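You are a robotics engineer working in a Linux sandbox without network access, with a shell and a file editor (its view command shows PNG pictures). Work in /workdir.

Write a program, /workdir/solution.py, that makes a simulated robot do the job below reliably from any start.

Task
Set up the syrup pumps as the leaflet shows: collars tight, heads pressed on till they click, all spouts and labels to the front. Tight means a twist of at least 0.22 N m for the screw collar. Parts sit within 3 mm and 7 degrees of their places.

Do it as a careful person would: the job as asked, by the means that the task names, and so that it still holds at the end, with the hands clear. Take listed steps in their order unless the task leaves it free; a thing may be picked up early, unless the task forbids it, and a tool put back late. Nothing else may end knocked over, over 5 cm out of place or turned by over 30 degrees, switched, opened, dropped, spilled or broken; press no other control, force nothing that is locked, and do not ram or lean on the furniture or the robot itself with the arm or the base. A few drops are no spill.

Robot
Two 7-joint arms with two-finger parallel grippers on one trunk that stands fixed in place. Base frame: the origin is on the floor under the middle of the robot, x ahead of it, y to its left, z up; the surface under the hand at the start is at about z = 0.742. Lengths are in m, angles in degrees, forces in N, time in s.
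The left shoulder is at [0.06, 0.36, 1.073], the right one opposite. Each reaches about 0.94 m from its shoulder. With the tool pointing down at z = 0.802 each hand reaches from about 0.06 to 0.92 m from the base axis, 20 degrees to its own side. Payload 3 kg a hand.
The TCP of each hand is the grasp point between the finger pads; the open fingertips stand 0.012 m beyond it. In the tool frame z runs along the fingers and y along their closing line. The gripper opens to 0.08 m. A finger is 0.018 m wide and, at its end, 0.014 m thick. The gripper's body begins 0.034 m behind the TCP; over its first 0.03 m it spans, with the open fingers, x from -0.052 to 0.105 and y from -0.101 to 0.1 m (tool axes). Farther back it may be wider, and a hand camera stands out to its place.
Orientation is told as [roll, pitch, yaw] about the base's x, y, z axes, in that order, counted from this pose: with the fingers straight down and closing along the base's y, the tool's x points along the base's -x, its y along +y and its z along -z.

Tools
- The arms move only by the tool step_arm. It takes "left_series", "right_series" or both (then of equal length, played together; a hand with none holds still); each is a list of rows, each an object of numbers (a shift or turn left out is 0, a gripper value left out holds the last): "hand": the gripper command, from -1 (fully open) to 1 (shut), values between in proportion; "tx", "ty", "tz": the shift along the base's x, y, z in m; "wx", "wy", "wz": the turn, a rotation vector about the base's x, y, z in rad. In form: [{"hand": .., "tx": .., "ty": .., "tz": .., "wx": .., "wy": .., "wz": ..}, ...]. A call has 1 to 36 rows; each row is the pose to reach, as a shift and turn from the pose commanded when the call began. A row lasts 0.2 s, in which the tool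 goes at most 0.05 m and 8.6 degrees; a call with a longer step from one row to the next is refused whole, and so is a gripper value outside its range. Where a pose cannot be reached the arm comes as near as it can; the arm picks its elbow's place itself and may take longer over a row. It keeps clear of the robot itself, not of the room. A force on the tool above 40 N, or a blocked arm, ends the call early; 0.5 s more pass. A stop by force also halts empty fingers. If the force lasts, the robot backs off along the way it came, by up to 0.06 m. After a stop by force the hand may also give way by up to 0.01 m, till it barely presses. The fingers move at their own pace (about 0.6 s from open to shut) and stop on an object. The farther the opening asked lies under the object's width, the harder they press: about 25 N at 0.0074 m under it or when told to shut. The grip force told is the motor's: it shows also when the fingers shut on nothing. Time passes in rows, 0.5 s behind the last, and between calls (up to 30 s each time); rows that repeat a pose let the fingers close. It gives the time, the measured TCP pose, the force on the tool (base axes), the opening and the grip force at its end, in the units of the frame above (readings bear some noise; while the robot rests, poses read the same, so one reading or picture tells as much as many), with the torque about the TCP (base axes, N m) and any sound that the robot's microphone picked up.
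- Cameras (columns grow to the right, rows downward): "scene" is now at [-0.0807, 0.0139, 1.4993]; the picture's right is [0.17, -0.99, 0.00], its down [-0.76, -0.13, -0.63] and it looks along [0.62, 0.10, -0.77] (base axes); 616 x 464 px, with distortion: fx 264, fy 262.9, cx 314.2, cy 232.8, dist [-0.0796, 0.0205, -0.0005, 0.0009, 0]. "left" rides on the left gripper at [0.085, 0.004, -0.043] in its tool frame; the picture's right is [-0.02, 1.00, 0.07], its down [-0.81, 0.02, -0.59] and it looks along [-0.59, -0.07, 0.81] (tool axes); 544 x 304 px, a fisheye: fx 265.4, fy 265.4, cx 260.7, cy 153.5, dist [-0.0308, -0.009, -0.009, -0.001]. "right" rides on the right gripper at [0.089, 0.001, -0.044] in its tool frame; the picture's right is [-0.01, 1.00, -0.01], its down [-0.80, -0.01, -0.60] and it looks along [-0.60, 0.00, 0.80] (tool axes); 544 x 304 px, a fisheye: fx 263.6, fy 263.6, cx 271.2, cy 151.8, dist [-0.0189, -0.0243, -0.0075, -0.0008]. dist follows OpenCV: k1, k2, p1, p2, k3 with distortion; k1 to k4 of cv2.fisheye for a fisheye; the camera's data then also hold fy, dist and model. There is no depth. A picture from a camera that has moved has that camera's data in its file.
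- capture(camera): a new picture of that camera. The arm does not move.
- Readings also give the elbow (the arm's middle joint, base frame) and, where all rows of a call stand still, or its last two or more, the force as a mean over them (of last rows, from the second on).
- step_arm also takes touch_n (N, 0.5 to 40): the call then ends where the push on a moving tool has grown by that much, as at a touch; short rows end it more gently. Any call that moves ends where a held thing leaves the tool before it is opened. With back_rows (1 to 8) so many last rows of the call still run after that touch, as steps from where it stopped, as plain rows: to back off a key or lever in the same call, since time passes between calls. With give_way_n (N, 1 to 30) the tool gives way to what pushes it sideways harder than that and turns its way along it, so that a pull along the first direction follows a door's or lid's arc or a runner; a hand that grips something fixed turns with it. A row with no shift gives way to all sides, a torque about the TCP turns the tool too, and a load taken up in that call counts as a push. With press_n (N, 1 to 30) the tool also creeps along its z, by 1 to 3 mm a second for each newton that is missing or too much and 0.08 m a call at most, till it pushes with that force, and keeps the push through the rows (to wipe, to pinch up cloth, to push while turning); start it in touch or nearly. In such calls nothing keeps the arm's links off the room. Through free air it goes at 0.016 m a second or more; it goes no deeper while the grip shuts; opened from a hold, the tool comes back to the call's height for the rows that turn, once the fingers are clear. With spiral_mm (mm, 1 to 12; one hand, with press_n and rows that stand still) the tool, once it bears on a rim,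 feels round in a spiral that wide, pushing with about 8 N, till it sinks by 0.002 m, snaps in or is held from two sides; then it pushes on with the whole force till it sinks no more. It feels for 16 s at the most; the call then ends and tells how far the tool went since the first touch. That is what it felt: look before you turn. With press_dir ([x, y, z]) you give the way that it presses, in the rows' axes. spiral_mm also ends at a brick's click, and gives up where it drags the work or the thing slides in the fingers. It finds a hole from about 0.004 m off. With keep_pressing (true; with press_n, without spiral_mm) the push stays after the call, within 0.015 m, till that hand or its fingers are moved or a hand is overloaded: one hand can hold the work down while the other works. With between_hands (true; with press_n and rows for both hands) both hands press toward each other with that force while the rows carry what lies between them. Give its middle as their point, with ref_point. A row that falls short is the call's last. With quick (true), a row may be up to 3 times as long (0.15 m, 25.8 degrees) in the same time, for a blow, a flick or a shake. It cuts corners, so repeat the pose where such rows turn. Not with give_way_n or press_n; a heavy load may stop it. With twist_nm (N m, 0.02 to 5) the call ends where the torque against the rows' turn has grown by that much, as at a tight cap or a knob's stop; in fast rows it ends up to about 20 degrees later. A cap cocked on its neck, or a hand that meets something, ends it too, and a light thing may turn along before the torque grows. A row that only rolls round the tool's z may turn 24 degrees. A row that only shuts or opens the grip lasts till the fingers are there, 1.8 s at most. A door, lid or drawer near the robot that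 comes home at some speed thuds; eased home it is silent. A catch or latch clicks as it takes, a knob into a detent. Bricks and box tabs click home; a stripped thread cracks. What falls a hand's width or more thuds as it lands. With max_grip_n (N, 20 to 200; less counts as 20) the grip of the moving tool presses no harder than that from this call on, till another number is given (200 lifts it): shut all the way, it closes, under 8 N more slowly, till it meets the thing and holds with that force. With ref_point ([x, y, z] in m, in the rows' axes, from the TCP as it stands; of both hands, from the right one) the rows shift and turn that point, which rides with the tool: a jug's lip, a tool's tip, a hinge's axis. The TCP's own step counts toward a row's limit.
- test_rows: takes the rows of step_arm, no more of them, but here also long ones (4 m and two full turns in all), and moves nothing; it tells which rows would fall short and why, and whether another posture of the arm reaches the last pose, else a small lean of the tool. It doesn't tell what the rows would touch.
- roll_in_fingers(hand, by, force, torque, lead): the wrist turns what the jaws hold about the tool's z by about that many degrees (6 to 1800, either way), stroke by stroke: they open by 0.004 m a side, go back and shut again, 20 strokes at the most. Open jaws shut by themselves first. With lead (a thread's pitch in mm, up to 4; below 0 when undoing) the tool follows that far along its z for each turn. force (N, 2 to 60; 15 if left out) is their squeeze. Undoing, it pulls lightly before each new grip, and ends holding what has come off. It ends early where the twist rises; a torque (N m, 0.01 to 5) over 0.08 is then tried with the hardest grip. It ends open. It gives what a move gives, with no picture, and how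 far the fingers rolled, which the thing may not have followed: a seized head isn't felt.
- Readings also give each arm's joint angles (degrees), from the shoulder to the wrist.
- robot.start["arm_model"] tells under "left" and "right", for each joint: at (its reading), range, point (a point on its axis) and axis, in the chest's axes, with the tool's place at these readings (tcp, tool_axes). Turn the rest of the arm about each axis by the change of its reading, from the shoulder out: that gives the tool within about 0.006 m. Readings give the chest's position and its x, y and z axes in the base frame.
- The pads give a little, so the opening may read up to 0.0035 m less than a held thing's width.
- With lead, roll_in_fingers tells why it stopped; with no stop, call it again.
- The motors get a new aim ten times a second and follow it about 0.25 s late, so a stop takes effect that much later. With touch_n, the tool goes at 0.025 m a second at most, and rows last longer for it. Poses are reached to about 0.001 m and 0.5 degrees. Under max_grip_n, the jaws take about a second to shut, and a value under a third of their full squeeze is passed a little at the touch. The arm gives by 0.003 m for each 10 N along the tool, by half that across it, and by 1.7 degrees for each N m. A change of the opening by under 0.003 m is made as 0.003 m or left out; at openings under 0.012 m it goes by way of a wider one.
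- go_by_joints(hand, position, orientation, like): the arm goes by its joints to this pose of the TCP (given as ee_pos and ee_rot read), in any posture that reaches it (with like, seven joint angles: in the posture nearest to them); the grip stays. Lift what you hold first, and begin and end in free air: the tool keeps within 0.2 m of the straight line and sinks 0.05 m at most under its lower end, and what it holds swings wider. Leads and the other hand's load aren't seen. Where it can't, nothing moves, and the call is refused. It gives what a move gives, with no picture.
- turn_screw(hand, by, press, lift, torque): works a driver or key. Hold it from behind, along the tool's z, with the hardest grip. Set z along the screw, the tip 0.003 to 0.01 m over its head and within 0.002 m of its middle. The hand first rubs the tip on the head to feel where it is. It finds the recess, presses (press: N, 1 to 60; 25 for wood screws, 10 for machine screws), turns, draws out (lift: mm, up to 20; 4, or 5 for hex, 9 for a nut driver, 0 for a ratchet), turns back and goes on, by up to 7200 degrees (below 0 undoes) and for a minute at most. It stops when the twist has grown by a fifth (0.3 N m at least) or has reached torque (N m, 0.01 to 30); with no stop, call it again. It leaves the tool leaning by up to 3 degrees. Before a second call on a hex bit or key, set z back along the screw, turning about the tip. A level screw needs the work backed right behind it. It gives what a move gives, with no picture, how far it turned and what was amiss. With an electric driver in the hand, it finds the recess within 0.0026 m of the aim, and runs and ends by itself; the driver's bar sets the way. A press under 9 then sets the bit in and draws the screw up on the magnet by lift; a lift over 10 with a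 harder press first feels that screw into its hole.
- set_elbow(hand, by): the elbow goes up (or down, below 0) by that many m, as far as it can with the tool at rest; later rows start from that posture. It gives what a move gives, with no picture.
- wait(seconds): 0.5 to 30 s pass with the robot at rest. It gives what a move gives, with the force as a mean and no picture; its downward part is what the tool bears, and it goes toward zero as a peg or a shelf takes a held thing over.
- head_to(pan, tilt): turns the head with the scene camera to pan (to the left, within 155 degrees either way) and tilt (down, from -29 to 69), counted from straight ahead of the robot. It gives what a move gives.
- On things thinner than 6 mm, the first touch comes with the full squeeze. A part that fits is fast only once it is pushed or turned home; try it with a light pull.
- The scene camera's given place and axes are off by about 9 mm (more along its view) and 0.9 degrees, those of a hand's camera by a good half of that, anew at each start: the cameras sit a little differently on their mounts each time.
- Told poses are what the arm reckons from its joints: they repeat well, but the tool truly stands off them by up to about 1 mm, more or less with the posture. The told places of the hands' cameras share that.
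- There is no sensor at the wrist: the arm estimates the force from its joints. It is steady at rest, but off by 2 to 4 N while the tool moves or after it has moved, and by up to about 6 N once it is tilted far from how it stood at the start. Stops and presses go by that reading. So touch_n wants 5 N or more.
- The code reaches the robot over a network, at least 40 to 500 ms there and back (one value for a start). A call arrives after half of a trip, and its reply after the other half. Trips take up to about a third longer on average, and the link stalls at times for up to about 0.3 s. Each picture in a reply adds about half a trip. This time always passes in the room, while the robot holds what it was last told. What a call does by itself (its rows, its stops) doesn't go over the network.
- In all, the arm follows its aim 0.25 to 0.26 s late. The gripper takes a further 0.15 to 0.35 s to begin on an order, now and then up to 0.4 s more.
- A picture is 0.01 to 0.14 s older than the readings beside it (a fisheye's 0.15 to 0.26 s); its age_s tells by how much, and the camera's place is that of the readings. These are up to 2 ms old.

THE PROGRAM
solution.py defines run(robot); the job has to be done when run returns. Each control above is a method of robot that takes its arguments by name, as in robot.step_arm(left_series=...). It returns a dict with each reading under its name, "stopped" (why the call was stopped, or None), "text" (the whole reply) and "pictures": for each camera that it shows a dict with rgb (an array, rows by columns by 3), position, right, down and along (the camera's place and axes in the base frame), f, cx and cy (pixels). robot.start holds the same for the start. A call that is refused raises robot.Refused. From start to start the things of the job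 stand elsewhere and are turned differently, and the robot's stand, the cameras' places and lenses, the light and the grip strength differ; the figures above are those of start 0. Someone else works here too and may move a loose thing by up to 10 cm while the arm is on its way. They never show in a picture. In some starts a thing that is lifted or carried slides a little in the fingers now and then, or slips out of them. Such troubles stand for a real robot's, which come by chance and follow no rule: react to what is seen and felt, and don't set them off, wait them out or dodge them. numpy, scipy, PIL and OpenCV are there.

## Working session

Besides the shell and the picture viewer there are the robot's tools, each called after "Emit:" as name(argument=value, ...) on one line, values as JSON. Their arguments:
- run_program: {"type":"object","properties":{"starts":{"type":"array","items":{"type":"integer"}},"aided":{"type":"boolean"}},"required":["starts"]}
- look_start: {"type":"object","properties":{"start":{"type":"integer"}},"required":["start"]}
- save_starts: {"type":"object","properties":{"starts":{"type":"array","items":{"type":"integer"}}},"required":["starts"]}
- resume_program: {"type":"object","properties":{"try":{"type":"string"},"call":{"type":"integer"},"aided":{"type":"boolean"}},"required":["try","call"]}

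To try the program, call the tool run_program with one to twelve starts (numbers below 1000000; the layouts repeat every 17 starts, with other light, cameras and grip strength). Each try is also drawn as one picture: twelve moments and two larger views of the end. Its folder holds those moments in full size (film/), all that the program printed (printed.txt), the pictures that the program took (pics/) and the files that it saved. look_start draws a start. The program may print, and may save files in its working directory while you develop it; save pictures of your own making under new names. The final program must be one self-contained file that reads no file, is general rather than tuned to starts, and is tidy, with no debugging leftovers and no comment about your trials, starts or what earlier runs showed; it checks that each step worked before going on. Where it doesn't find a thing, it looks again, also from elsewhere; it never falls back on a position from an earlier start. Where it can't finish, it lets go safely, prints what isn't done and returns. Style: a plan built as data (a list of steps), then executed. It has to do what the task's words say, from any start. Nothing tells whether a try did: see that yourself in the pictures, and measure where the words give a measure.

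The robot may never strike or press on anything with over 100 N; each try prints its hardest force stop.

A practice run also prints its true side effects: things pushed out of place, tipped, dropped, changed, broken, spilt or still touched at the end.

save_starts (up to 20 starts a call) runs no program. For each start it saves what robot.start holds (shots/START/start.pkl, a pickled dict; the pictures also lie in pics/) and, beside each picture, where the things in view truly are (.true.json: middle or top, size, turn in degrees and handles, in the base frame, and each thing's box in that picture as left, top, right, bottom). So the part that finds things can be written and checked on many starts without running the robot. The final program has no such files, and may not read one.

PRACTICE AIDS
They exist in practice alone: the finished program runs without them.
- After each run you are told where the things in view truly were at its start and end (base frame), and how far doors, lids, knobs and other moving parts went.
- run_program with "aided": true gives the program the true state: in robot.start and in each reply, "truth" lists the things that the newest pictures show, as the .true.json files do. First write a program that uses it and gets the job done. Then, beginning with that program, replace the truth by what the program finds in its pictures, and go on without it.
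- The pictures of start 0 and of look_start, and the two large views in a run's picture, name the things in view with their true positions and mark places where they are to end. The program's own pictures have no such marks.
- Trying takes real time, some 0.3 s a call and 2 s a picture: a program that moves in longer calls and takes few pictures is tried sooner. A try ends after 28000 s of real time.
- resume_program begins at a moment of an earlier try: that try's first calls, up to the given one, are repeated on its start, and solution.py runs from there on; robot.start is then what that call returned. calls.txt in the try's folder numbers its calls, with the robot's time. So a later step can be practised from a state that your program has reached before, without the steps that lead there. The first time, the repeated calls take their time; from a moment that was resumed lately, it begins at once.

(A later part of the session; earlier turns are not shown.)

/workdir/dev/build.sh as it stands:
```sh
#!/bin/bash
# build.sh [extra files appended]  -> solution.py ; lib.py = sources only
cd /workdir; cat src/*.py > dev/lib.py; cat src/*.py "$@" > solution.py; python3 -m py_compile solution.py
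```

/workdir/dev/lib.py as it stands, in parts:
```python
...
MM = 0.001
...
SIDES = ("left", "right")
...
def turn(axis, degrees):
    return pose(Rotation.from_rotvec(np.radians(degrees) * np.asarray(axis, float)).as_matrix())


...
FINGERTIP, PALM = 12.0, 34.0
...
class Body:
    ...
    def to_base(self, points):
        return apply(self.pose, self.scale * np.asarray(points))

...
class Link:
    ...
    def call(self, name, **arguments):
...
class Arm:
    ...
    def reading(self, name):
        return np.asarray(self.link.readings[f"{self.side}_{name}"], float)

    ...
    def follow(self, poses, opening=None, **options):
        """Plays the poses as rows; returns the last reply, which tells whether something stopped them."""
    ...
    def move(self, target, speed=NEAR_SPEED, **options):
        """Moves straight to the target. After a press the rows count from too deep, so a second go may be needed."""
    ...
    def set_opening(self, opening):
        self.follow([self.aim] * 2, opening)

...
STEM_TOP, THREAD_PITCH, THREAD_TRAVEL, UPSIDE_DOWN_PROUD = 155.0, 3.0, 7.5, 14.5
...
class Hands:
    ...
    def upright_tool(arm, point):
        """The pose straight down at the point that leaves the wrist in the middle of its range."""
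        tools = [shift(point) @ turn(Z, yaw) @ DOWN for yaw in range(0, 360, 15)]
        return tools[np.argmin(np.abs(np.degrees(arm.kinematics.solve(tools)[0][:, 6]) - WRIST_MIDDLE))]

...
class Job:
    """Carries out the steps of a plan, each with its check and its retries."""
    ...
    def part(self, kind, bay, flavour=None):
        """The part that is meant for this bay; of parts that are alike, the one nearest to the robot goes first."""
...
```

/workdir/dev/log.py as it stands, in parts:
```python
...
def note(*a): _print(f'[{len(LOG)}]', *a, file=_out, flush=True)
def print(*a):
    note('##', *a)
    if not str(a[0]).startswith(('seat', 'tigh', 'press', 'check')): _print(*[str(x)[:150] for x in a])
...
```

View /workdir/runs/029_start39/film.png

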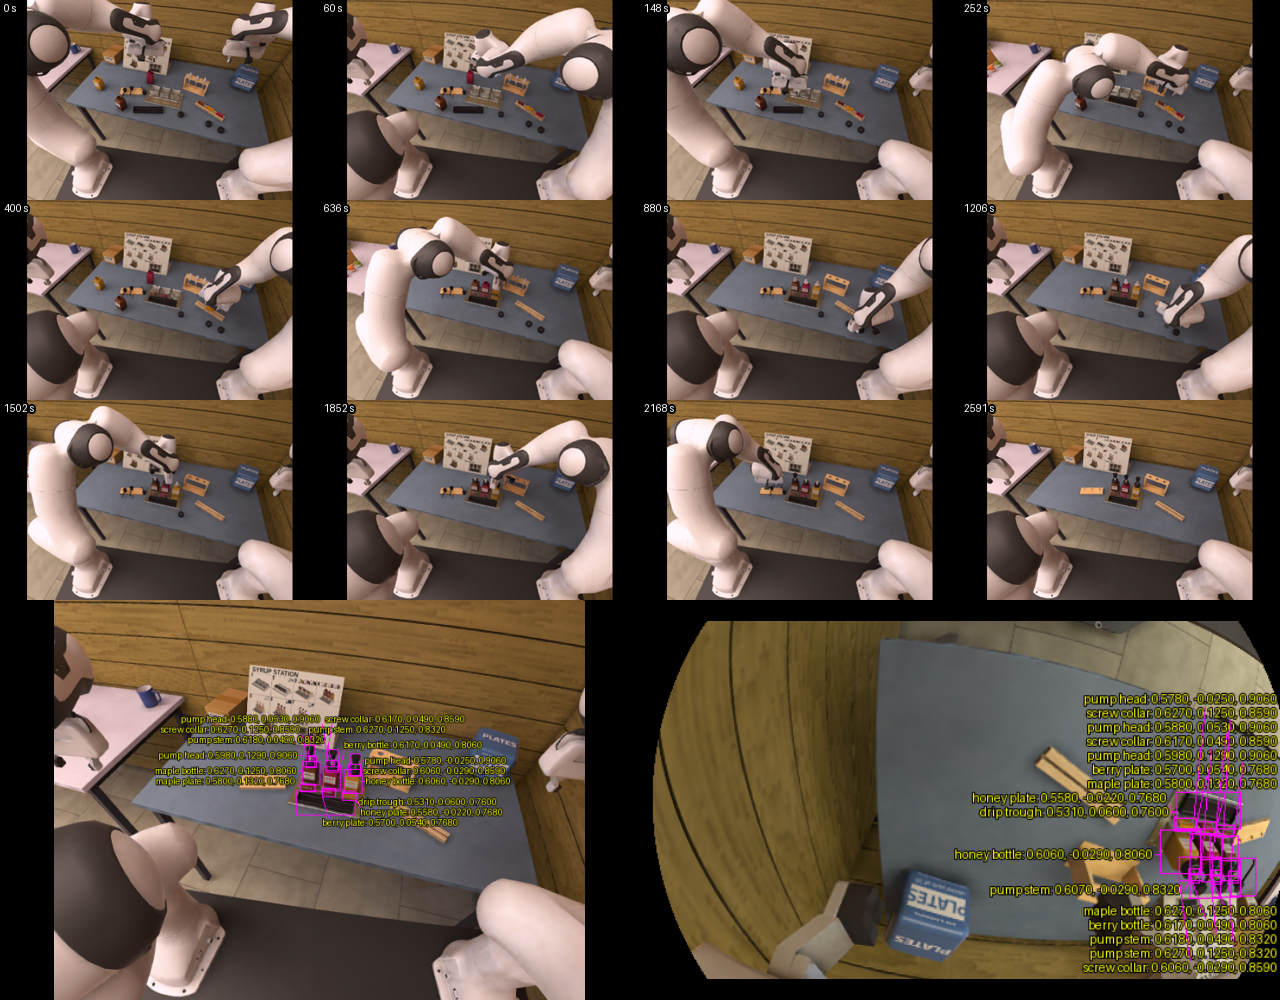

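```bash
cd /workdir && grep -h wind_up runs/029_start{39,42,45}/log.txt; dev/p <<'E'
for n in (39,42,45,46,52,53):
    r=Run(f'029_start{n}'); o=[]
    for i,(name,k,d) in enumerate(r.log):
        if name=='roll_in_fingers' and d['stopped']: o.append((i+1,k['hand'][0],d['stopped'][:60]))
    print(n,r.w[1].round(2),[np.median([d[h+'_finger_force'] for _,_,d in r.log if d[h+'_finger_force']>12]) for h in SIDES],o)
E
```

```text
[444]    wind_up 0.49: -0.09 0.17 0.28 0.21 0.22 0.11 0.46 0.47 0.30 -0.09
[624]    wind_up 0.29: 0.03 0.29 0.23 0.14 0.28 0.29 0.23 0.20 0.10 -0.06
[754]    wind_up 0.31: 0.11 0.24 0.30 0.17 0.34 0.23 0.18 0.25 0.21 -0.18
[501]    wind_up 0.34: -0.09 0.23 0.30 0.24 0.20 0.21 0.10 0.31 0.44 -0.03
[630]    wind_up 0.35: -0.02 0.12 0.23 0.28 0.33 0.32 0.28 0.19 0.15 -0.06
[762]    wind_up 0.40: 0.15 0.22 0.29 0.45 0.35 0.37 0.45 0.49 0.38 -0.06
[447]    wind_up 0.37: 0.05 0.27 0.13 0.47 0.46 0.31 0.21 0.02 0.47 0.03
[577]    wind_up 0.36: 0.04 0.08 0.13 0.31 0.49 0.35 0.27 0.15 0.30 0.02
[708]    wind_up 0.41: 0.01 0.22 0.25 0.35 0.27 0.15 0.38 0.44 0.36 -0.05
39 0.92 [np.float64(36.8), np.float64(37.0)] [(364, 'l', 'the twist at the wrist rose to the torque asked for'), (544, 'l', 'the twist at the wrist rose to the torque asked for'), (674, 'r', 'the twist at the wrist rose to the torque asked for')]
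42 0.94 [np.float64(25.9), np.float64(25.9)] [(421, 'l', 'the twist at the wrist rose to the torque asked for'), (550, 'l', 'the twist at the wrist rose to the torque asked for'), (682, 'r', 'the twist at the wrist rose to the torque asked for')]
45 0.98 [np.float64(31.6), np.float64(32.0)] [(367, 'l', 'the twist at the wrist rose to the torque asked for'), (497, 'l', 'the twist at the wrist rose to the torque asked for'), (628, 'l', 'the twist at the wrist rose to the torque asked for')]
46 1.02 [np.float64(29.8), np.float64(29.9)] [(524, 'l', 'the twist at the wrist rose to the torque asked for'), (626, 'r', 'the twist at the wrist rose to the torque asked for'), (738, 'l', 'the twist at the wrist rose to the torque asked for')]
52 0.97 [np.float64(33.8), np.float64(34.1)] [(444, 'l', 'the twist at the wrist rose to the torque asked for'), (570, 'l', 'the twist at the wrist rose to the torque asked for'), (675, 'l', 'the twist at the wrist rose to the torque asked for')]
53 1.03 [np.float64(30.8), np.float64(30.7)] [(366, 'r', 'the twist at the wrist rose to the torque asked for'), (473, 'r', 'the twist at the wrist rose to the torque asked for'), (606, 'l', 'the twist at the wrist rose to the torque asked for')]
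```

```bash
cd /workdir && dev/C 029_start39 541 552 160; echo "029_start39 549 1" > tmp/resume.txt; cat > tmp/x.py <<'E'

def _exp(job, plan):
    rig, W, H = job.rig, job.world, job.hands; stem = job.part('stem', 1); collar = job.part('collar', 1); arm = rig.arms[0]
    point = stem.to_base(STEM_TOP * MM * Z) - (PALM - 2) * MM * Z; point[:2] = (point + collar.middle)[:2] / 2
    opening = 2 * collar.shape.high[0] * collar.scale + 12 * MM; arm.set_opening(opening); arm.move(H.upright_tool(arm, point))
    def show(tag):
        t = [rig.link.call('wait', seconds=.5)['left_ft_torque'][2] for _ in range(12)]
        T = rig.link.call('capture', camera='left')['truth']; g = lambda n: min((x for x in T if n in x['name']), key=lambda x: np.linalg.norm((x['centre'] - point)[:2]))
        note('X', tag, 'tool %.0f w %.1f tq %.2f sd %.2f' % (arm.reading('ee_rot')[2], arm.opening * 1e3, np.mean(t), np.std(t)), 'collar', g('collar')['yaw'], g('collar')['centre'][2], 'bottle', g('bottle')['yaw'], 'F', arm.reading('wrist_force'))
    def steps(tag, n, a):
        s = arm.aim
        for i in range(n): arm.follow([s @ turn(Z, a * (i + k / 3)) for k in (1, 2, 3)]); show(tag)
    show('idle'); steps('idle', 2, 2); arm.set_opening(0); show('shut'); steps('on', 22, 3); arm.set_opening(opening); show('open'); steps('idle', 2, 2); steps('idle back', 2, -2)
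    arm.set_opening(0); show('shut'); steps('back', 14, -3); arm.set_opening(opening)
    plan.clear()
Job.execute = _exp
E
dev/build.sh dev/log.py dev/resume.py tmp/x.py
```

```text
541 step l 1449.0 [0.615 0.048 0.874] [  0  -1 -75] w 0.0599 [-0.4, -1.3, -0.2]  (2, [-0.001, -0.0, 0.001]) 
542 roll l 1468.5 [0.617 0.048 0.872] [ -1   0 -75] w 0.0588 [-1.3, -1.7, -1.8]   fingers rolled: 180.0|strokes: 3
543 step l 1469.8 [0.616 0.048 0.873] [ -1   0 -75] w 0.0588 [-0.6, -0.7, -2.7]  (2, [-0.001, -0.0, 0.001]) 
544 roll l 1497.2 [0.616 0.049 0.872] [   0   -1 -147] w 0.0594 [-1.9, -0.4, -0.3]   fingers rolled: 128.0|strokes: 4|stopped: the twist at the wrist rose to the torque asked for
545 step l 1500.4 [0.616 0.049 0.9  ] [  0   0 -75] w 0.0594 [-1.2, -0.1, -0.8]  (11, [0.0, -0.001, 0.028]) 
546 step l 1502.3 [0.616 0.049 0.9  ] [  0   0 -75] w 0.0244 [-1.2, -0.1, -0.6]  (2, [0.0, 0.0, 0.0]) 
547 step l 1504.9 [0.616 0.048 0.881] [  0   0 -75] w 0.0244 [-0.6, -0.8, 1.9] 5.5 (11, [0.0, 0.0, -0.031]) stopped in row 9 (left hand): the force on the tool changed by as much as was asked; the commanded pose now lies on the row's line, as far along as the tool got
548 step l 1506.5 [0.616 0.048 0.9  ] [  0   0 -75] w 0.0244 [-0.2, -0.7, -0.6]  (3, [-0.0, -0.0, 0.019]) 
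549 step l 1508.2 [0.616 0.048 0.9  ] [  0   0 -75] w 0.0535 [-0.4, -0.5, -0.7]  (2, [0.0, 0.0, 0.0]) 
550 step l 1509.9 [0.616 0.048 0.872] [  0   0 -75] w 0.0535 [0.2, -1.1, 1.8]  (4, [-0.0, -0.0, -0.028]) 
551 step l 1511.4 [0.616 0.048 0.872] [  0   0 -76] w 0.0535 [0.5, -1.2, 1.9]  (3, [0.0, 0.0, 0.0]) 
552 wait r 1512.9 [ 0.316 -0.446  1.143] [0 0 0] w 0.0801 [1.7, 0.7, -0.1]   
```

Emit:
resume_program(try="029_start39", call=549, aided=true)

```text
start 39: the program ran to its end; ended at 2407 s after 652 calls; force stops 0; side effects: ts collar2 was turned back after it was tightened; picture: runs/030_start39/film.png
truly, at the start (base frame, m): drip trough middle [0.446, 0.147, 0.754], turned 97.0 degrees; maple plate middle [0.541, -0.205, 0.767], turned 56.0 degrees; maple bottle middle [0.445, 0.33, 0.8], turned -117.0 degrees; pump stem middle [0.716, -0.121, 0.823], turned 133.0 degrees; berry plate middle [0.459, -0.325, 0.767], turned 56.0 degrees; berry bottle middle [0.732, 0.183, 0.8], turned 90.0 degrees; pump stem middle [0.695, -0.171, 0.823], turned -164.0 degrees; honey plate middle [0.5, -0.265, 0.767], turned 56.0 degrees; honey bottle middle [0.608, 0.557, 0.8], turned -105.0 degrees; pump stem middle [0.675, -0.221, 0.823], turned -169.0 degrees; screw collar middle [0.44, -0.074, 0.755], turned 7.0 degrees; pump head middle [0.559, 0.35, 0.77], turned -89.0 degrees; screw collar middle [0.391, -0.252, 0.755], turned 73.0 degrees; pump head middle [0.586, 0.303, 0.77], turned -84.0 degrees; screw collar middle [0.357, -0.324, 0.755], turned 114.0 degrees; pump head middle [0.62, 0.22, 0.758], turned 122.0 degrees
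truly, at the end (base frame, m): drip trough middle [0.531, 0.06, 0.76], turned 82.0 degrees; maple plate middle [0.58, 0.132, 0.768], turned -98.0 degrees; maple bottle middle [0.627, 0.125, 0.806], turned -100.0 degrees; pump stem middle [0.605, -0.028, 0.832], turned 145.0 degrees; berry plate middle [0.57, 0.054, 0.768], turned -98.0 degrees; berry bottle middle [0.616, 0.048, 0.806], turned -98.0 degrees; pump stem middle [0.616, 0.048, 0.832], turned -150.0 degrees; honey plate middle [0.558, -0.022, 0.768], turned -98.0 degrees; honey bottle middle [0.605, -0.029, 0.806], turned -97.0 degrees; pump stem middle [0.627, 0.125, 0.832], turned -129.0 degrees; screw collar middle [0.44, -0.074, 0.755], turned 7.0 degrees; pump head middle [0.559, 0.35, 0.77], turned -89.0 degrees; screw collar middle [0.616, 0.048, 0.859], turned 91.0 degrees; pump head middle [0.586, 0.303, 0.77], turned -84.0 degrees; screw collar middle [0.627, 0.125, 0.859], turned 92.0 degrees; pump head middle [0.62, 0.22, 0.758], turned 122.0 degrees
All steps are done.
```

```bash
cd /workdir && grep " X " runs/030_start39/log.txt | cut -d' ' -f3-
```

```text
idle tool -75 w 53.5 tq -0.00 sd 0.01 collar 65.0 0.859 bottle -97.0 F [-0.6 -1.4 -0.4]
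idle tool -77 w 53.5 tq -0.09 sd 0.01 collar 65.0 0.859 bottle -97.0 F [ 0.  -2.  -1.1]
idle tool -79 w 53.5 tq -0.11 sd 0.02 collar 65.0 0.859 bottle -97.0 F [-0.7 -1.8 -0.7]
shut tool -79 w 39.5 tq -0.11 sd 0.01 collar 65.0 0.859 bottle -97.0 F [-0.7 -1.8 -0.9]
on tool -82 w 39.5 tq 0.17 sd 0.05 collar 62.0 0.859 bottle -99.0 F [-0.2 -2.2 -1.1]
on tool -85 w 39.5 tq 0.21 sd 0.03 collar 62.0 0.859 bottle -99.0 F [ 1.  -1.9 -0.6]
on tool -88 w 39.5 tq 0.18 sd 0.03 collar 61.0 0.86 bottle -99.0 F [ 0.5 -0.5  0.3]
on tool -91 w 39.5 tq 0.19 sd 0.03 collar 60.0 0.86 bottle -99.0 F [ 1.5 -2.  -0.5]
on tool -94 w 39.2 tq 0.08 sd 0.05 collar 60.0 0.86 bottle -99.0 F [-0.1 -1.5 -1.7]
on tool -98 w 39.2 tq 0.02 sd 0.02 collar 60.0 0.859 bottle -99.0 F [-0.5 -1.3 -1.8]
on tool -100 w 38.9 tq 0.08 sd 0.02 collar 60.0 0.86 bottle -99.0 F [ 1.2 -1.  -0.6]
on tool -103 w 38.6 tq 0.17 sd 0.06 collar 59.0 0.859 bottle -99.0 F [-0.4 -1.1 -0.5]
on tool -106 w 38.6 tq 0.36 sd 0.05 collar 59.0 0.859 bottle -99.0 F [-0.1 -3.6 -0.4]
on tool -109 w 38.6 tq 0.29 sd 0.06 collar 57.0 0.859 bottle -100.0 F [-0.2 -2.7  0.3]
on tool -112 w 38.9 tq 0.32 sd 0.04 collar 56.0 0.859 bottle -99.0 F [ 2.  -1.  -0.1]
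on tool -115 w 39.2 tq 0.25 sd 0.05 collar 55.0 0.859 bottle -99.0 F [ 2.2 -2.1 -0.4]
on tool -118 w 39.5 tq 0.26 sd 0.03 collar 54.0 0.859 bottle -99.0 F [ 2.2 -1.7  1.5]
on tool -121 w 39.5 tq 0.24 sd 0.02 collar 53.0 0.859 bottle -99.0 F [ 1.8 -1.5 -1. ]
on tool -125 w 39.8 tq 0.30 sd 0.03 collar 52.0 0.859 bottle -100.0 F [ 0.5 -1.  -1.9]
on tool -127 w 39.8 tq 0.23 sd 0.02 collar 52.0 0.859 bottle -100.0 F [ 1.1 -0.9 -1.4]
on tool -130 w 39.8 tq 0.13 sd 0.02 collar 52.0 0.859 bottle -100.0 F [ 1.4 -0.6 -2.1]
on tool -134 w 39.5 tq 0.18 sd 0.02 collar 52.0 0.859 bottle -100.0 F [-0.8  0.2 -1.4]
on tool -136 w 39.5 tq -0.01 sd 0.02 collar 52.0 0.859 bottle -100.0 F [-0.1  1.3 -0.6]
on tool -139 w 39.2 tq -0.06 sd 0.02 collar 52.0 0.859 bottle -100.0 F [-0.9  0.  -1.2]
on tool -142 w 38.6 tq -0.01 sd 0.04 collar 52.0 0.859 bottle -100.0 F [-1.6 -0.9 -1.3]
on tool -145 w 38.6 tq 0.25 sd 0.03 collar 52.0 0.859 bottle -99.0 F [-3.5 -0.2 -0.8]
open tool -145 w 53.5 tq -0.08 sd 0.01 collar 52.0 0.859 bottle -99.0 F [ 0.1 -1.2 -1.9]
idle tool -147 w 53.5 tq -0.14 sd 0.01 collar 52.0 0.859 bottle -99.0 F [ 0.7 -1.5 -1.9]
idle tool -149 w 53.5 tq -0.12 sd 0.01 collar 52.0 0.859 bottle -99.0 F [ 1.3 -1.5 -1.1]
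idle back tool -147 w 53.5 tq -0.15 sd 0.01 collar 52.0 0.859 bottle -99.0 F [ 1.7 -0.3 -1.2]
idle back tool -145 w 53.5 tq -0.20 sd 0.01 collar 52.0 0.859 bottle -99.0 F [ 0.7 -0.3 -1.2]
shut tool -145 w 38.6 tq -0.15 sd 0.01 collar 52.0 0.859 bottle -99.0 F [ 0.3 -1.5 -1. ]
back tool -142 w 38.6 tq -0.18 sd 0.01 collar 55.0 0.859 bottle -96.0 F [-0.4 -1.7 -1.1]
back tool -139 w 38.6 tq -0.20 sd 0.06 collar 56.0 0.859 bottle -96.0 F [-1.4 -0.8 -1. ]
back tool -136 w 38.6 tq -0.12 sd 0.07 collar 58.0 0.859 bottle -96.0 F [ 0.  -0.9 -1.1]
back tool -133 w 38.6 tq -0.14 sd 0.07 collar 61.0 0.859 bottle -96.0 F [-0.1 -1.2 -1.3]
back tool -130 w 38.6 tq -0.12 sd 0.05 collar 64.0 0.859 bottle -96.0 F [-0.1 -0.5 -1.4]
back tool -126 w 38.6 tq -0.06 sd 0.04 collar 67.0 0.859 bottle -96.0 F [-0.2 -0.3 -0.6]
back tool -124 w 38.6 tq -0.01 sd 0.02 collar 70.0 0.859 bottle -96.0 F [ 1.6 -1.   0.2]
back tool -120 w 38.6 tq -0.05 sd 0.01 collar 73.0 0.859 bottle -98.0 F [ 2.4 -0.6 -0.2]
back tool -118 w 38.6 tq -0.09 sd 0.01 collar 76.0 0.859 bottle -97.0 F [ 2.6 -0.6 -0.1]
back tool -115 w 38.6 tq -0.05 sd 0.01 collar 79.0 0.859 bottle -98.0 F [ 0.3 -0.3 -0.2]
back tool -112 w 38.6 tq -0.04 sd 0.01 collar 82.0 0.859 bottle -97.0 F [-0.4 -0.3 -0.9]
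back tool -109 w 38.6 tq -0.15 sd 0.01 collar 85.0 0.859 bottle -98.0 F [ 1.  -1.8  0.6]
back tool -106 w 38.6 tq -0.13 sd 0.01 collar 88.0 0.859 bottle -98.0 F [ 0.9 -1.6 -0.4]
back tool -103 w 38.6 tq -0.11 sd 0.01 collar 91.0 0.859 bottle -98.0 F [-0.3 -1.8 -0.3]
```

```bash
cd /workdir && ls && wc -l src/* && cat dev/build.sh
```

```text
__pycache__
dev
pics
runs
shots
solution.py
src
start0
tmp
   214 src/00_geometry.py
   125 src/10_models.py
    88 src/20_camera.py
    57 src/25_colour.py
   152 src/30_fit.py
   105 src/35_search.py
   390 src/40_world.py
   262 src/50_arm.py
   246 src/55_planning.py
   247 src/60_rig.py
   294 src/70_handling.py
   165 src/80_plan.py
  2345 total
#!/bin/bash
# build.sh [extra files appended]  -> solution.py ; lib.py = sources only
cd /workdir; cat src/*.py > dev/lib.py; cat src/*.py "$@" > solution.py; python3 -m py_compile solution.py
```

```bash
cd /workdir && cat src/70_handling.py
```

```text
# ---------------------------------------------------------------------------------------------- handling

@dataclass(frozen=True)
class Seat:
    """How a kind of part sits on the thing under it. Lengths are in mm."""
    base: str
    x: float
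    z: float
    spins: tuple        # turns about the vertical that leave it right
    rim: float          # how far above the seat it can first meet something
    leeway: float       # up to this height above the seat it has gone in
    askew: float = 6.5  # by how many degrees it may seem to be turned


ANY_SPIN = tuple(range(0, 360, 30))
SEATS = {
    "trough": Seat("rack", TRAY_X, FLOOR, (0, 180), 8, 2.7),
    "plate": Seat("rack", SLOT_X, FLOOR, (0,), 14, 4),
    "bottle": Seat("rack", POCKET_X, FLOOR, (0,), 33, 4),
    "stem": Seat("bottle", 0, 11, ANY_SPIN, 109, 4),
    "collar": Seat("stem", 0, 103, ANY_SPIN, 60, 12),
    "head": Seat("stem", 0, 144, (0,), 17, 8.5, askew=3),
}
STEM_TOP, THREAD_PITCH, THREAD_TRAVEL, UPSIDE_DOWN_PROUD = 155.0, 3.0, 7.5, 14.5
PLACE_TOLERANCE, TIGHT = 3 * MM, 0.22
CLINGING_FORCE, CLICK_FORCE = 8, 30

# The offsets (mm) from which a part feels for its seat, one after the other.
OFFSETS = ((0, 0, 0), (0, 0, 0), (0, 3, 0), (0, -3, 0), (3, 0, 0), (-3, 0, 0))

# How far a load may be expected to lie off in the fingers, and how it may have slid (mm) and swung in them.
IN_HAND_SLACK = np.array([1 * MM, 0.1 * MM, 1 * MM, 0.003, 0.01, 0.003])
SLIDES = [(0, angle) for angle in (0, -8, 8, -17, 17, -30, 30)] + [(slide, 0) for slide in (7, 14, 21, 28)]


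class Hands:
    """Takes parts, seats them, screws and presses."""

    def __init__(self, rig):
        self.rig, self.world, self.planner = rig, rig.world, rig.planner
        self.origin = None      # where the latest part was taken

    def sits(self, part, goal):
        """Whether the part is in its seat."""
        seat, offset = SEATS[part.kind], part.pose[:3, 3] - goal[:3, 3]
        if seat.spins == ANY_SPIN:
            offset = part.to_base(part.shape.high * Z) - part.at(goal).to_base(part.shape.high * Z)
            angle = angle_between(part.pose[:3, 2], Z)
        else:
            angle = min(gap_between(part.pose, goal @ turn(Z, spin))[1] for spin in seat.spins)
        return (np.linalg.norm(offset[:2]) < PLACE_TOLERANCE and -10 * MM < offset[2] < seat.leeway * MM
                and angle < seat.askew)

    @staticmethod
    def standoff(part, tool):
        """The shift back along the tool that brings the fingertips clear of the part."""
        local = apply(inverse(tool), part.to_base(part.shape.cloud))
        return shift((local[np.abs(local[:, 0]) < 0.03, 2].min(initial=0.0) - (FINGERTIP + 12) * MM) * Z)

    @staticmethod
    def shut(part, arm, grip):
        """Shuts the fingers on the part, which they centre and square up."""
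        arm.set_opening(0)
        if not grip.width * (0.6 if grip.rough else 1) - 4.5 * MM < arm.opening < grip.width + 2.5 * MM:
            part.lost = True
            raise Trouble(f"the fingers did not close on the {part.kind}")
        slip = (inverse(part.pose @ grip.tool) @ arm.pose)[:3, 3] * (1, 0, 1)
        arm.load, arm.grip = part, replace(grip, tool=grip.tool @ shift(slip))

    def take(self, part, arm, grip):
        """Takes the part, after a look from just above it that it is still there."""
        back = self.standoff(part, part.pose @ grip.tool) @ shift(-0.02 * grip.rough * Z)
        opening = self.planner.opening_for(part, part.pose @ grip.tool, grip.width)
        with self.planner.trying(part.pose @ grip.tool):
            self.rig.travel(arm, part.pose @ grip.tool @ back, opening)
        if not self.world.confirm(part, [arm.picture()]):
            raise Trouble(f"the {part.kind} is no longer where it was")
        self.origin = part.pose
        with self.planner.trying(part.pose @ grip.tool):
            arm.creep(part.pose @ grip.tool)
            self.shut(part, arm, grip)
        if grip.rough:
            arm.move(arm.pose @ back)

    def hand_over(self, first, second):
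        """Passes the load from the arm of the first leg to that of the second."""
        giver, taker, part = first.arm, second.arm, first.arm.load
        approach = second.grip.tool @ shift(-0.08 * Z)
        self.rig.travel(giver, first.place @ giver.grip.tool)
        self.measure_load(giver)
        giver.move(first.place @ giver.grip.tool)
        self.rig.travel(taker, part.pose @ approach, second.grip.width + 4 * LEAST_GAP, alone=False)
        self.measure_load(giver, doubt=0.04, views=[taker.picture()])
        with self.planner.trying(first.place @ first.grip.tool):
            if room_between(giver.grip, second.grip) < 0:
                raise Trouble(f"the {part.kind} has turned too far in the fingers")
            taker.move(part.pose @ approach)
            taker.creep(part.pose @ second.grip.tool)
            self.shut(part, taker, second.grip)
        self.let_go(giver)
        giver.move(giver.pose @ shift(-0.05 * Z))

    def measure_load(self, arm, doubt=0.17, views=()):
        """Finds how the load lies in the fingers. It counts as slid or swung if that fits better by the doubt."""
        part, views, tool = arm.load, [arm.picture(), *views], arm.pose
        others = self.world.bodies(but=[part]) + [views[0].fingers]
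        lever = np.eye(6)
        lever[:3, 3:] = np.cross(part.pose[:3, 3] - tool[:3, 3], np.eye(3))
        spread = lever @ np.kron(np.eye(2), tool[:3, :3]) * IN_HAND_SLACK
        if part.kind == "head" or arm.grip.rough:
            spread[:, [3, 5]] *= 10
        slack, held = spread @ spread.T, part.at(part.pose)
        merits = {held: fit(held, views, others, slack, (5, 4, 4, 3, 3), stray=0.4 * MM)}
        downward = tool[2, 1] * tool[:3, 1] - Z
        for slide, angle in SLIDES:
            slid = part.at(shift(slide * MM * downward) @ tool @ turn(Y, angle) @ inverse(tool) @ part.pose)
            merit = fit(slid, views, others, 9 * slack, (15, 11, 8, 6, 4, 3, 3), stray=0.4 * MM)
            distance, swung = gap_between(slid.pose @ arm.grip.tool, tool)
            merits[slid] = merit - doubt - swung / 300 - 50 * distance * merits[held]
        part.pose = max(merits, key=merits.get).pose
        arm.grip = replace(arm.grip, tool=inverse(part.pose) @ tool)

    def lower(self, arm, goal):
        """Lowers the load till it sits at the goal, feeling round in a spiral where it bears on a rim."""
        part, seat = arm.load, SEATS[arm.load.kind]
        deep_enough = goal[2, 3] + seat.leeway * MM * part.scale + arm.grip.drop / 1.5
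        height = seat.rim * MM * part.scale + 12 * MM
        self.rig.cross(arm, shift(height * Z) @ goal @ arm.grip.tool)
        self.measure_load(arm)
        with self.planner.trying(goal @ arm.grip.tool):
            for offset in OFFSETS:
                seated = shift(np.multiply(offset, MM)) @ goal @ arm.grip.tool
                if clearance(shift(arm.grip.drop * Z) @ seated, arm.grip.width, self.world.cloud([part])) < -2 * MM:
                    raise Trouble(f"the {part.kind} has slid too far in the fingers")
                self.rig.descend(arm, shift(height * Z) @ seated)
                arm.creep(shift(height * Z) @ seated)
                touched = arm.feel(shift((arm.grip.drop or -2 * MM) * Z) @ seated)
                if touched and (arm.grip.drop or part.pose[2, 3] > deep_enough):
                    arm.spiral()
                if part.pose[2, 3] < deep_enough:
                    return
                arm.move(shift(6 * MM * Z) @ arm.pose)
                self.measure_load(arm, doubt=0.04)
                height = part.pose[2, 3] - goal[2, 3]
            raise Trouble(f"the {part.kind} does not go into its seat")

    def let_go(self, arm):
        """Opens the fingers, rocks them loose if a pad clings to the load, and draws them back from it."""
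        part, arm.load = arm.load, None
        arm.set_opening(self.planner.opening_for(part, arm.pose, max(arm.opening, arm.grip.width)))
        for axis, angle in ((Z, 3), (Y, 3), (Z, 5), (Y, 5)):
            if abs(arm.reading("wrist_force") @ arm.pose[:3, 1]) > CLINGING_FORCE:
                arm.follow([arm.aim @ turn(axis, angle * step) for step in (1, 2, 3, 2, 1, 0, -1, -2, -3, -2, -1, 0)])
        arm.move(arm.pose @ self.standoff(part, arm.pose))

    def set_down(self, arm, place):
        """Lowers the load onto the table at the place and lets it go."""
        part = arm.load
        self.rig.cross(arm, place @ arm.grip.tool)
        self.measure_load(arm)
        self.rig.descend(arm, shift(25 * MM * Z) @ place @ arm.grip.tool)
        arm.feel(shift(-1.5 * MM * Z) @ place @ arm.grip.tool)
        self.let_go(arm)
        part.pose, part.steady = place, False

    def put_down(self, arm):
        """Puts the load back where it was taken or on a free place, or else on whatever is under it."""
        part, arm.grip = arm.load, replace(arm.grip, drop=0.0)
        places = [self.origin, *self.world.free_places(part)]
        costs = self.planner.costs(part, places, [arm.grip])[self.rig.arms.index(arm), :, 0]
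        costs[0] += -2 if self.origin[2, 2] > 0.99 and not arm.grip.rough else np.inf
        with suppress(Trouble):
            if np.isinf(costs.min()):
                self.rig.travel(arm, shift((places[1] - part.pose)[:3, 3] * (1, 1, 0)) @ arm.pose)
            elif costs.argmin():
                self.set_down(arm, places[costs.argmin()])
            else:
                self.lower(arm, self.origin)
                self.let_go(arm)
                part.pose = self.origin
        if arm.load is not None:
            arm.feel(shift((self.world.table - arm.pose[2, 3]) * Z) @ arm.pose)
            self.let_go(arm)

    def bring(self, part, goal):
        """Brings the part to its seat, or to where it can be taken in a better grip. A head is pressed on at once."""
        legs, seated = self.planner.legs(part, [goal @ turn(Z, spin) for spin in SEATS[part.kind].spins])
        self.take(part, legs[0].arm, legs[0].grip)
        if len(legs) > 1:
            self.hand_over(*legs)
        arm, place, clicks = legs[-1].arm, legs[-1].place, self.rig.link.clicks
        if not seated:
            self.set_down(arm, place)
            return
        self.lower(arm, place)
        if part.kind == "head":
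            arm.press_down(CLICK_FORCE)
            part.fast, part.steady = self.rig.link.clicks > clicks, False
        self.let_go(arm)
        if part.kind != "head" or part.fast:
            part.pose = pose(place[:3, :3], (*part.pose[:2, 3], place[2, 3]))

    @staticmethod
    def upright_tool(arm, point):
        """The pose straight down at the point that leaves the wrist in the middle of its range."""
        tools = [shift(point) @ turn(Z, yaw) @ DOWN for yaw in range(0, 360, 15)]
        return tools[np.argmin(np.abs(np.degrees(arm.kinematics.solve(tools)[0][:, 6]) - WRIST_MIDDLE))]

    def stand_over(self, point, opening):
        """Brings the TCP of the handier arm to the point, straight from above; returns that arm."""
        arm = max(self.rig.arms, key=lambda arm: arm.spare([self.upright_tool(arm, point)])[0])
        self.rig.travel(arm, self.upright_tool(arm, point), opening)
        return arm

    @staticmethod
    def run_down(arm, point):
        """Rolls the collar between the fingers till the twist rises, for five turns at most."""
        for _ in range(10):
            arm.move(pose(arm.pose[:3, :3], point + THREAD_PITCH * MM / 2 * Z))
            reply = arm.command("roll_in_fingers", hand=arm.side, by=180, force=15, torque=0.4, lead=THREAD_PITCH)
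            if reply["stopped"]:
                return

    @staticmethod
    def sound(arm, depth):
        """The height of what the fingertips meet within this depth under them."""
        tool = arm.aim
        touched, height = arm.feel(shift(-depth * Z) @ tool), arm.pose[2, 3] - FINGERTIP * MM - REBOUND
        arm.move(tool)
        if not touched:
            raise Trouble("the fingertips met nothing")
        return height

    @staticmethod
    def wind_up(arm):
        """Grips the collar and turns on till it is well tight or the fingers slip; returns the twist that it bore.

        The torque reading has an offset, which is taken in the same turn with the fingers open."""
        opening, idle, gripped = arm.opening, arm.roll(4, 1.5), []
        arm.set_opening(0)
        while len(gripped) < 6 or (len(gripped) < 16 and np.mean(gripped[-6:]) - np.mean(idle) < 2 * TIGHT):
            gripped += arm.roll(2, 3.5)
        arm.set_opening(opening)
        return np.convolve(gripped, np.ones(6) / 6, "valid").max() - np.mean(idle + arm.roll(4, 1.5))

    def tighten(self, collar, stem):
        """Runs the collar down its thread, feels that it is down, and winds it tight, with the palm over the stem."""
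        point = stem.to_base(STEM_TOP * MM * Z) - (PALM - 2) * MM * Z
        point[:2] = (point + collar.middle)[:2] / 2
        down = shift((*point[:2], self.world.seat_pose("collar", stem, 0)[2, 3] - THREAD_TRAVEL * MM * collar.scale))
        opening = 2 * collar.shape.high[0] * collar.scale + 12 * MM
        arm = self.stand_over(point + THREAD_PITCH * MM / 2 * Z, opening)
        self.run_down(arm, point)
        arm.move(self.upright_tool(arm, point + 28 * MM * Z))
        arm.set_opening(24 * MM)
        proud = self.sound(arm, 31 * MM) - collar.at(down).corners[:, 2].max()
        if proud > UPSIDE_DOWN_PROUD * MM * collar.scale:
            collar.pose = shift((proud + collar.shape.high[2] * collar.scale) * Z) @ down @ turn(X, 180)
        if proud > THREAD_PITCH * MM:
            raise Trouble("the collar's thread does not take")
        collar.pose, collar.fast, stem.fast = down, True, True
        arm.set_opening(opening)
        for margin in (0.05, 0.03, 0.01):
            arm.move(self.upright_tool(arm, point))
            if self.wind_up(arm) > TIGHT + margin:
                return
        raise Trouble("the collar does not come tight")

    def press(self, head, goal):
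        """Presses the head home and level with the shut fingertips, harder if it has yet to click."""
        top = head.at(goal).to_base(head.shape.high * Z)
        arm, clicks = self.stand_over(top + (FINGERTIP + 22) * MM * Z, opening=0), self.rig.link.clicks
        tool = arm.aim
        if not arm.feel(shift(-28 * MM * Z) @ tool):
            raise Trouble("the head was not felt")
        arm.press_down(CLICK_FORCE + (-10 if head.fast else 5))
        head.fast |= self.rig.link.clicks > clicks
        arm.move(tool)
        if self.sound(arm, 28 * MM) > top[2] + 2.5 * MM and not head.fast:
            raise Trouble("the head does not click")
        head.pose, head.fast = shift(goal[:3, 3]) @ turn(Z, heading(head.pose[:3, 0])), True

    def turn_spout(self, head, goal):
        """Turns a head that is fast on its stem to the front, by its knob."""
        knob, opening = head.to_base((head.shape.high - 1.5 * MM) * Z), 2 * head.shape.high[0] + 14 * MM
        ways = [[shift(knob) @ turn(Z, heading(place[:3, 0]) + side) @ DOWN for place in (head.pose, goal)]
                for side in (0, 180)]
        arm, (start, end) = max(itertools.product(self.rig.arms, ways), key=lambda way: way[0].spare(way[1]).min())
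        self.rig.travel(arm, start, opening)
        arm.set_opening(0)
        arm.move(end)
        arm.set_opening(opening)
```

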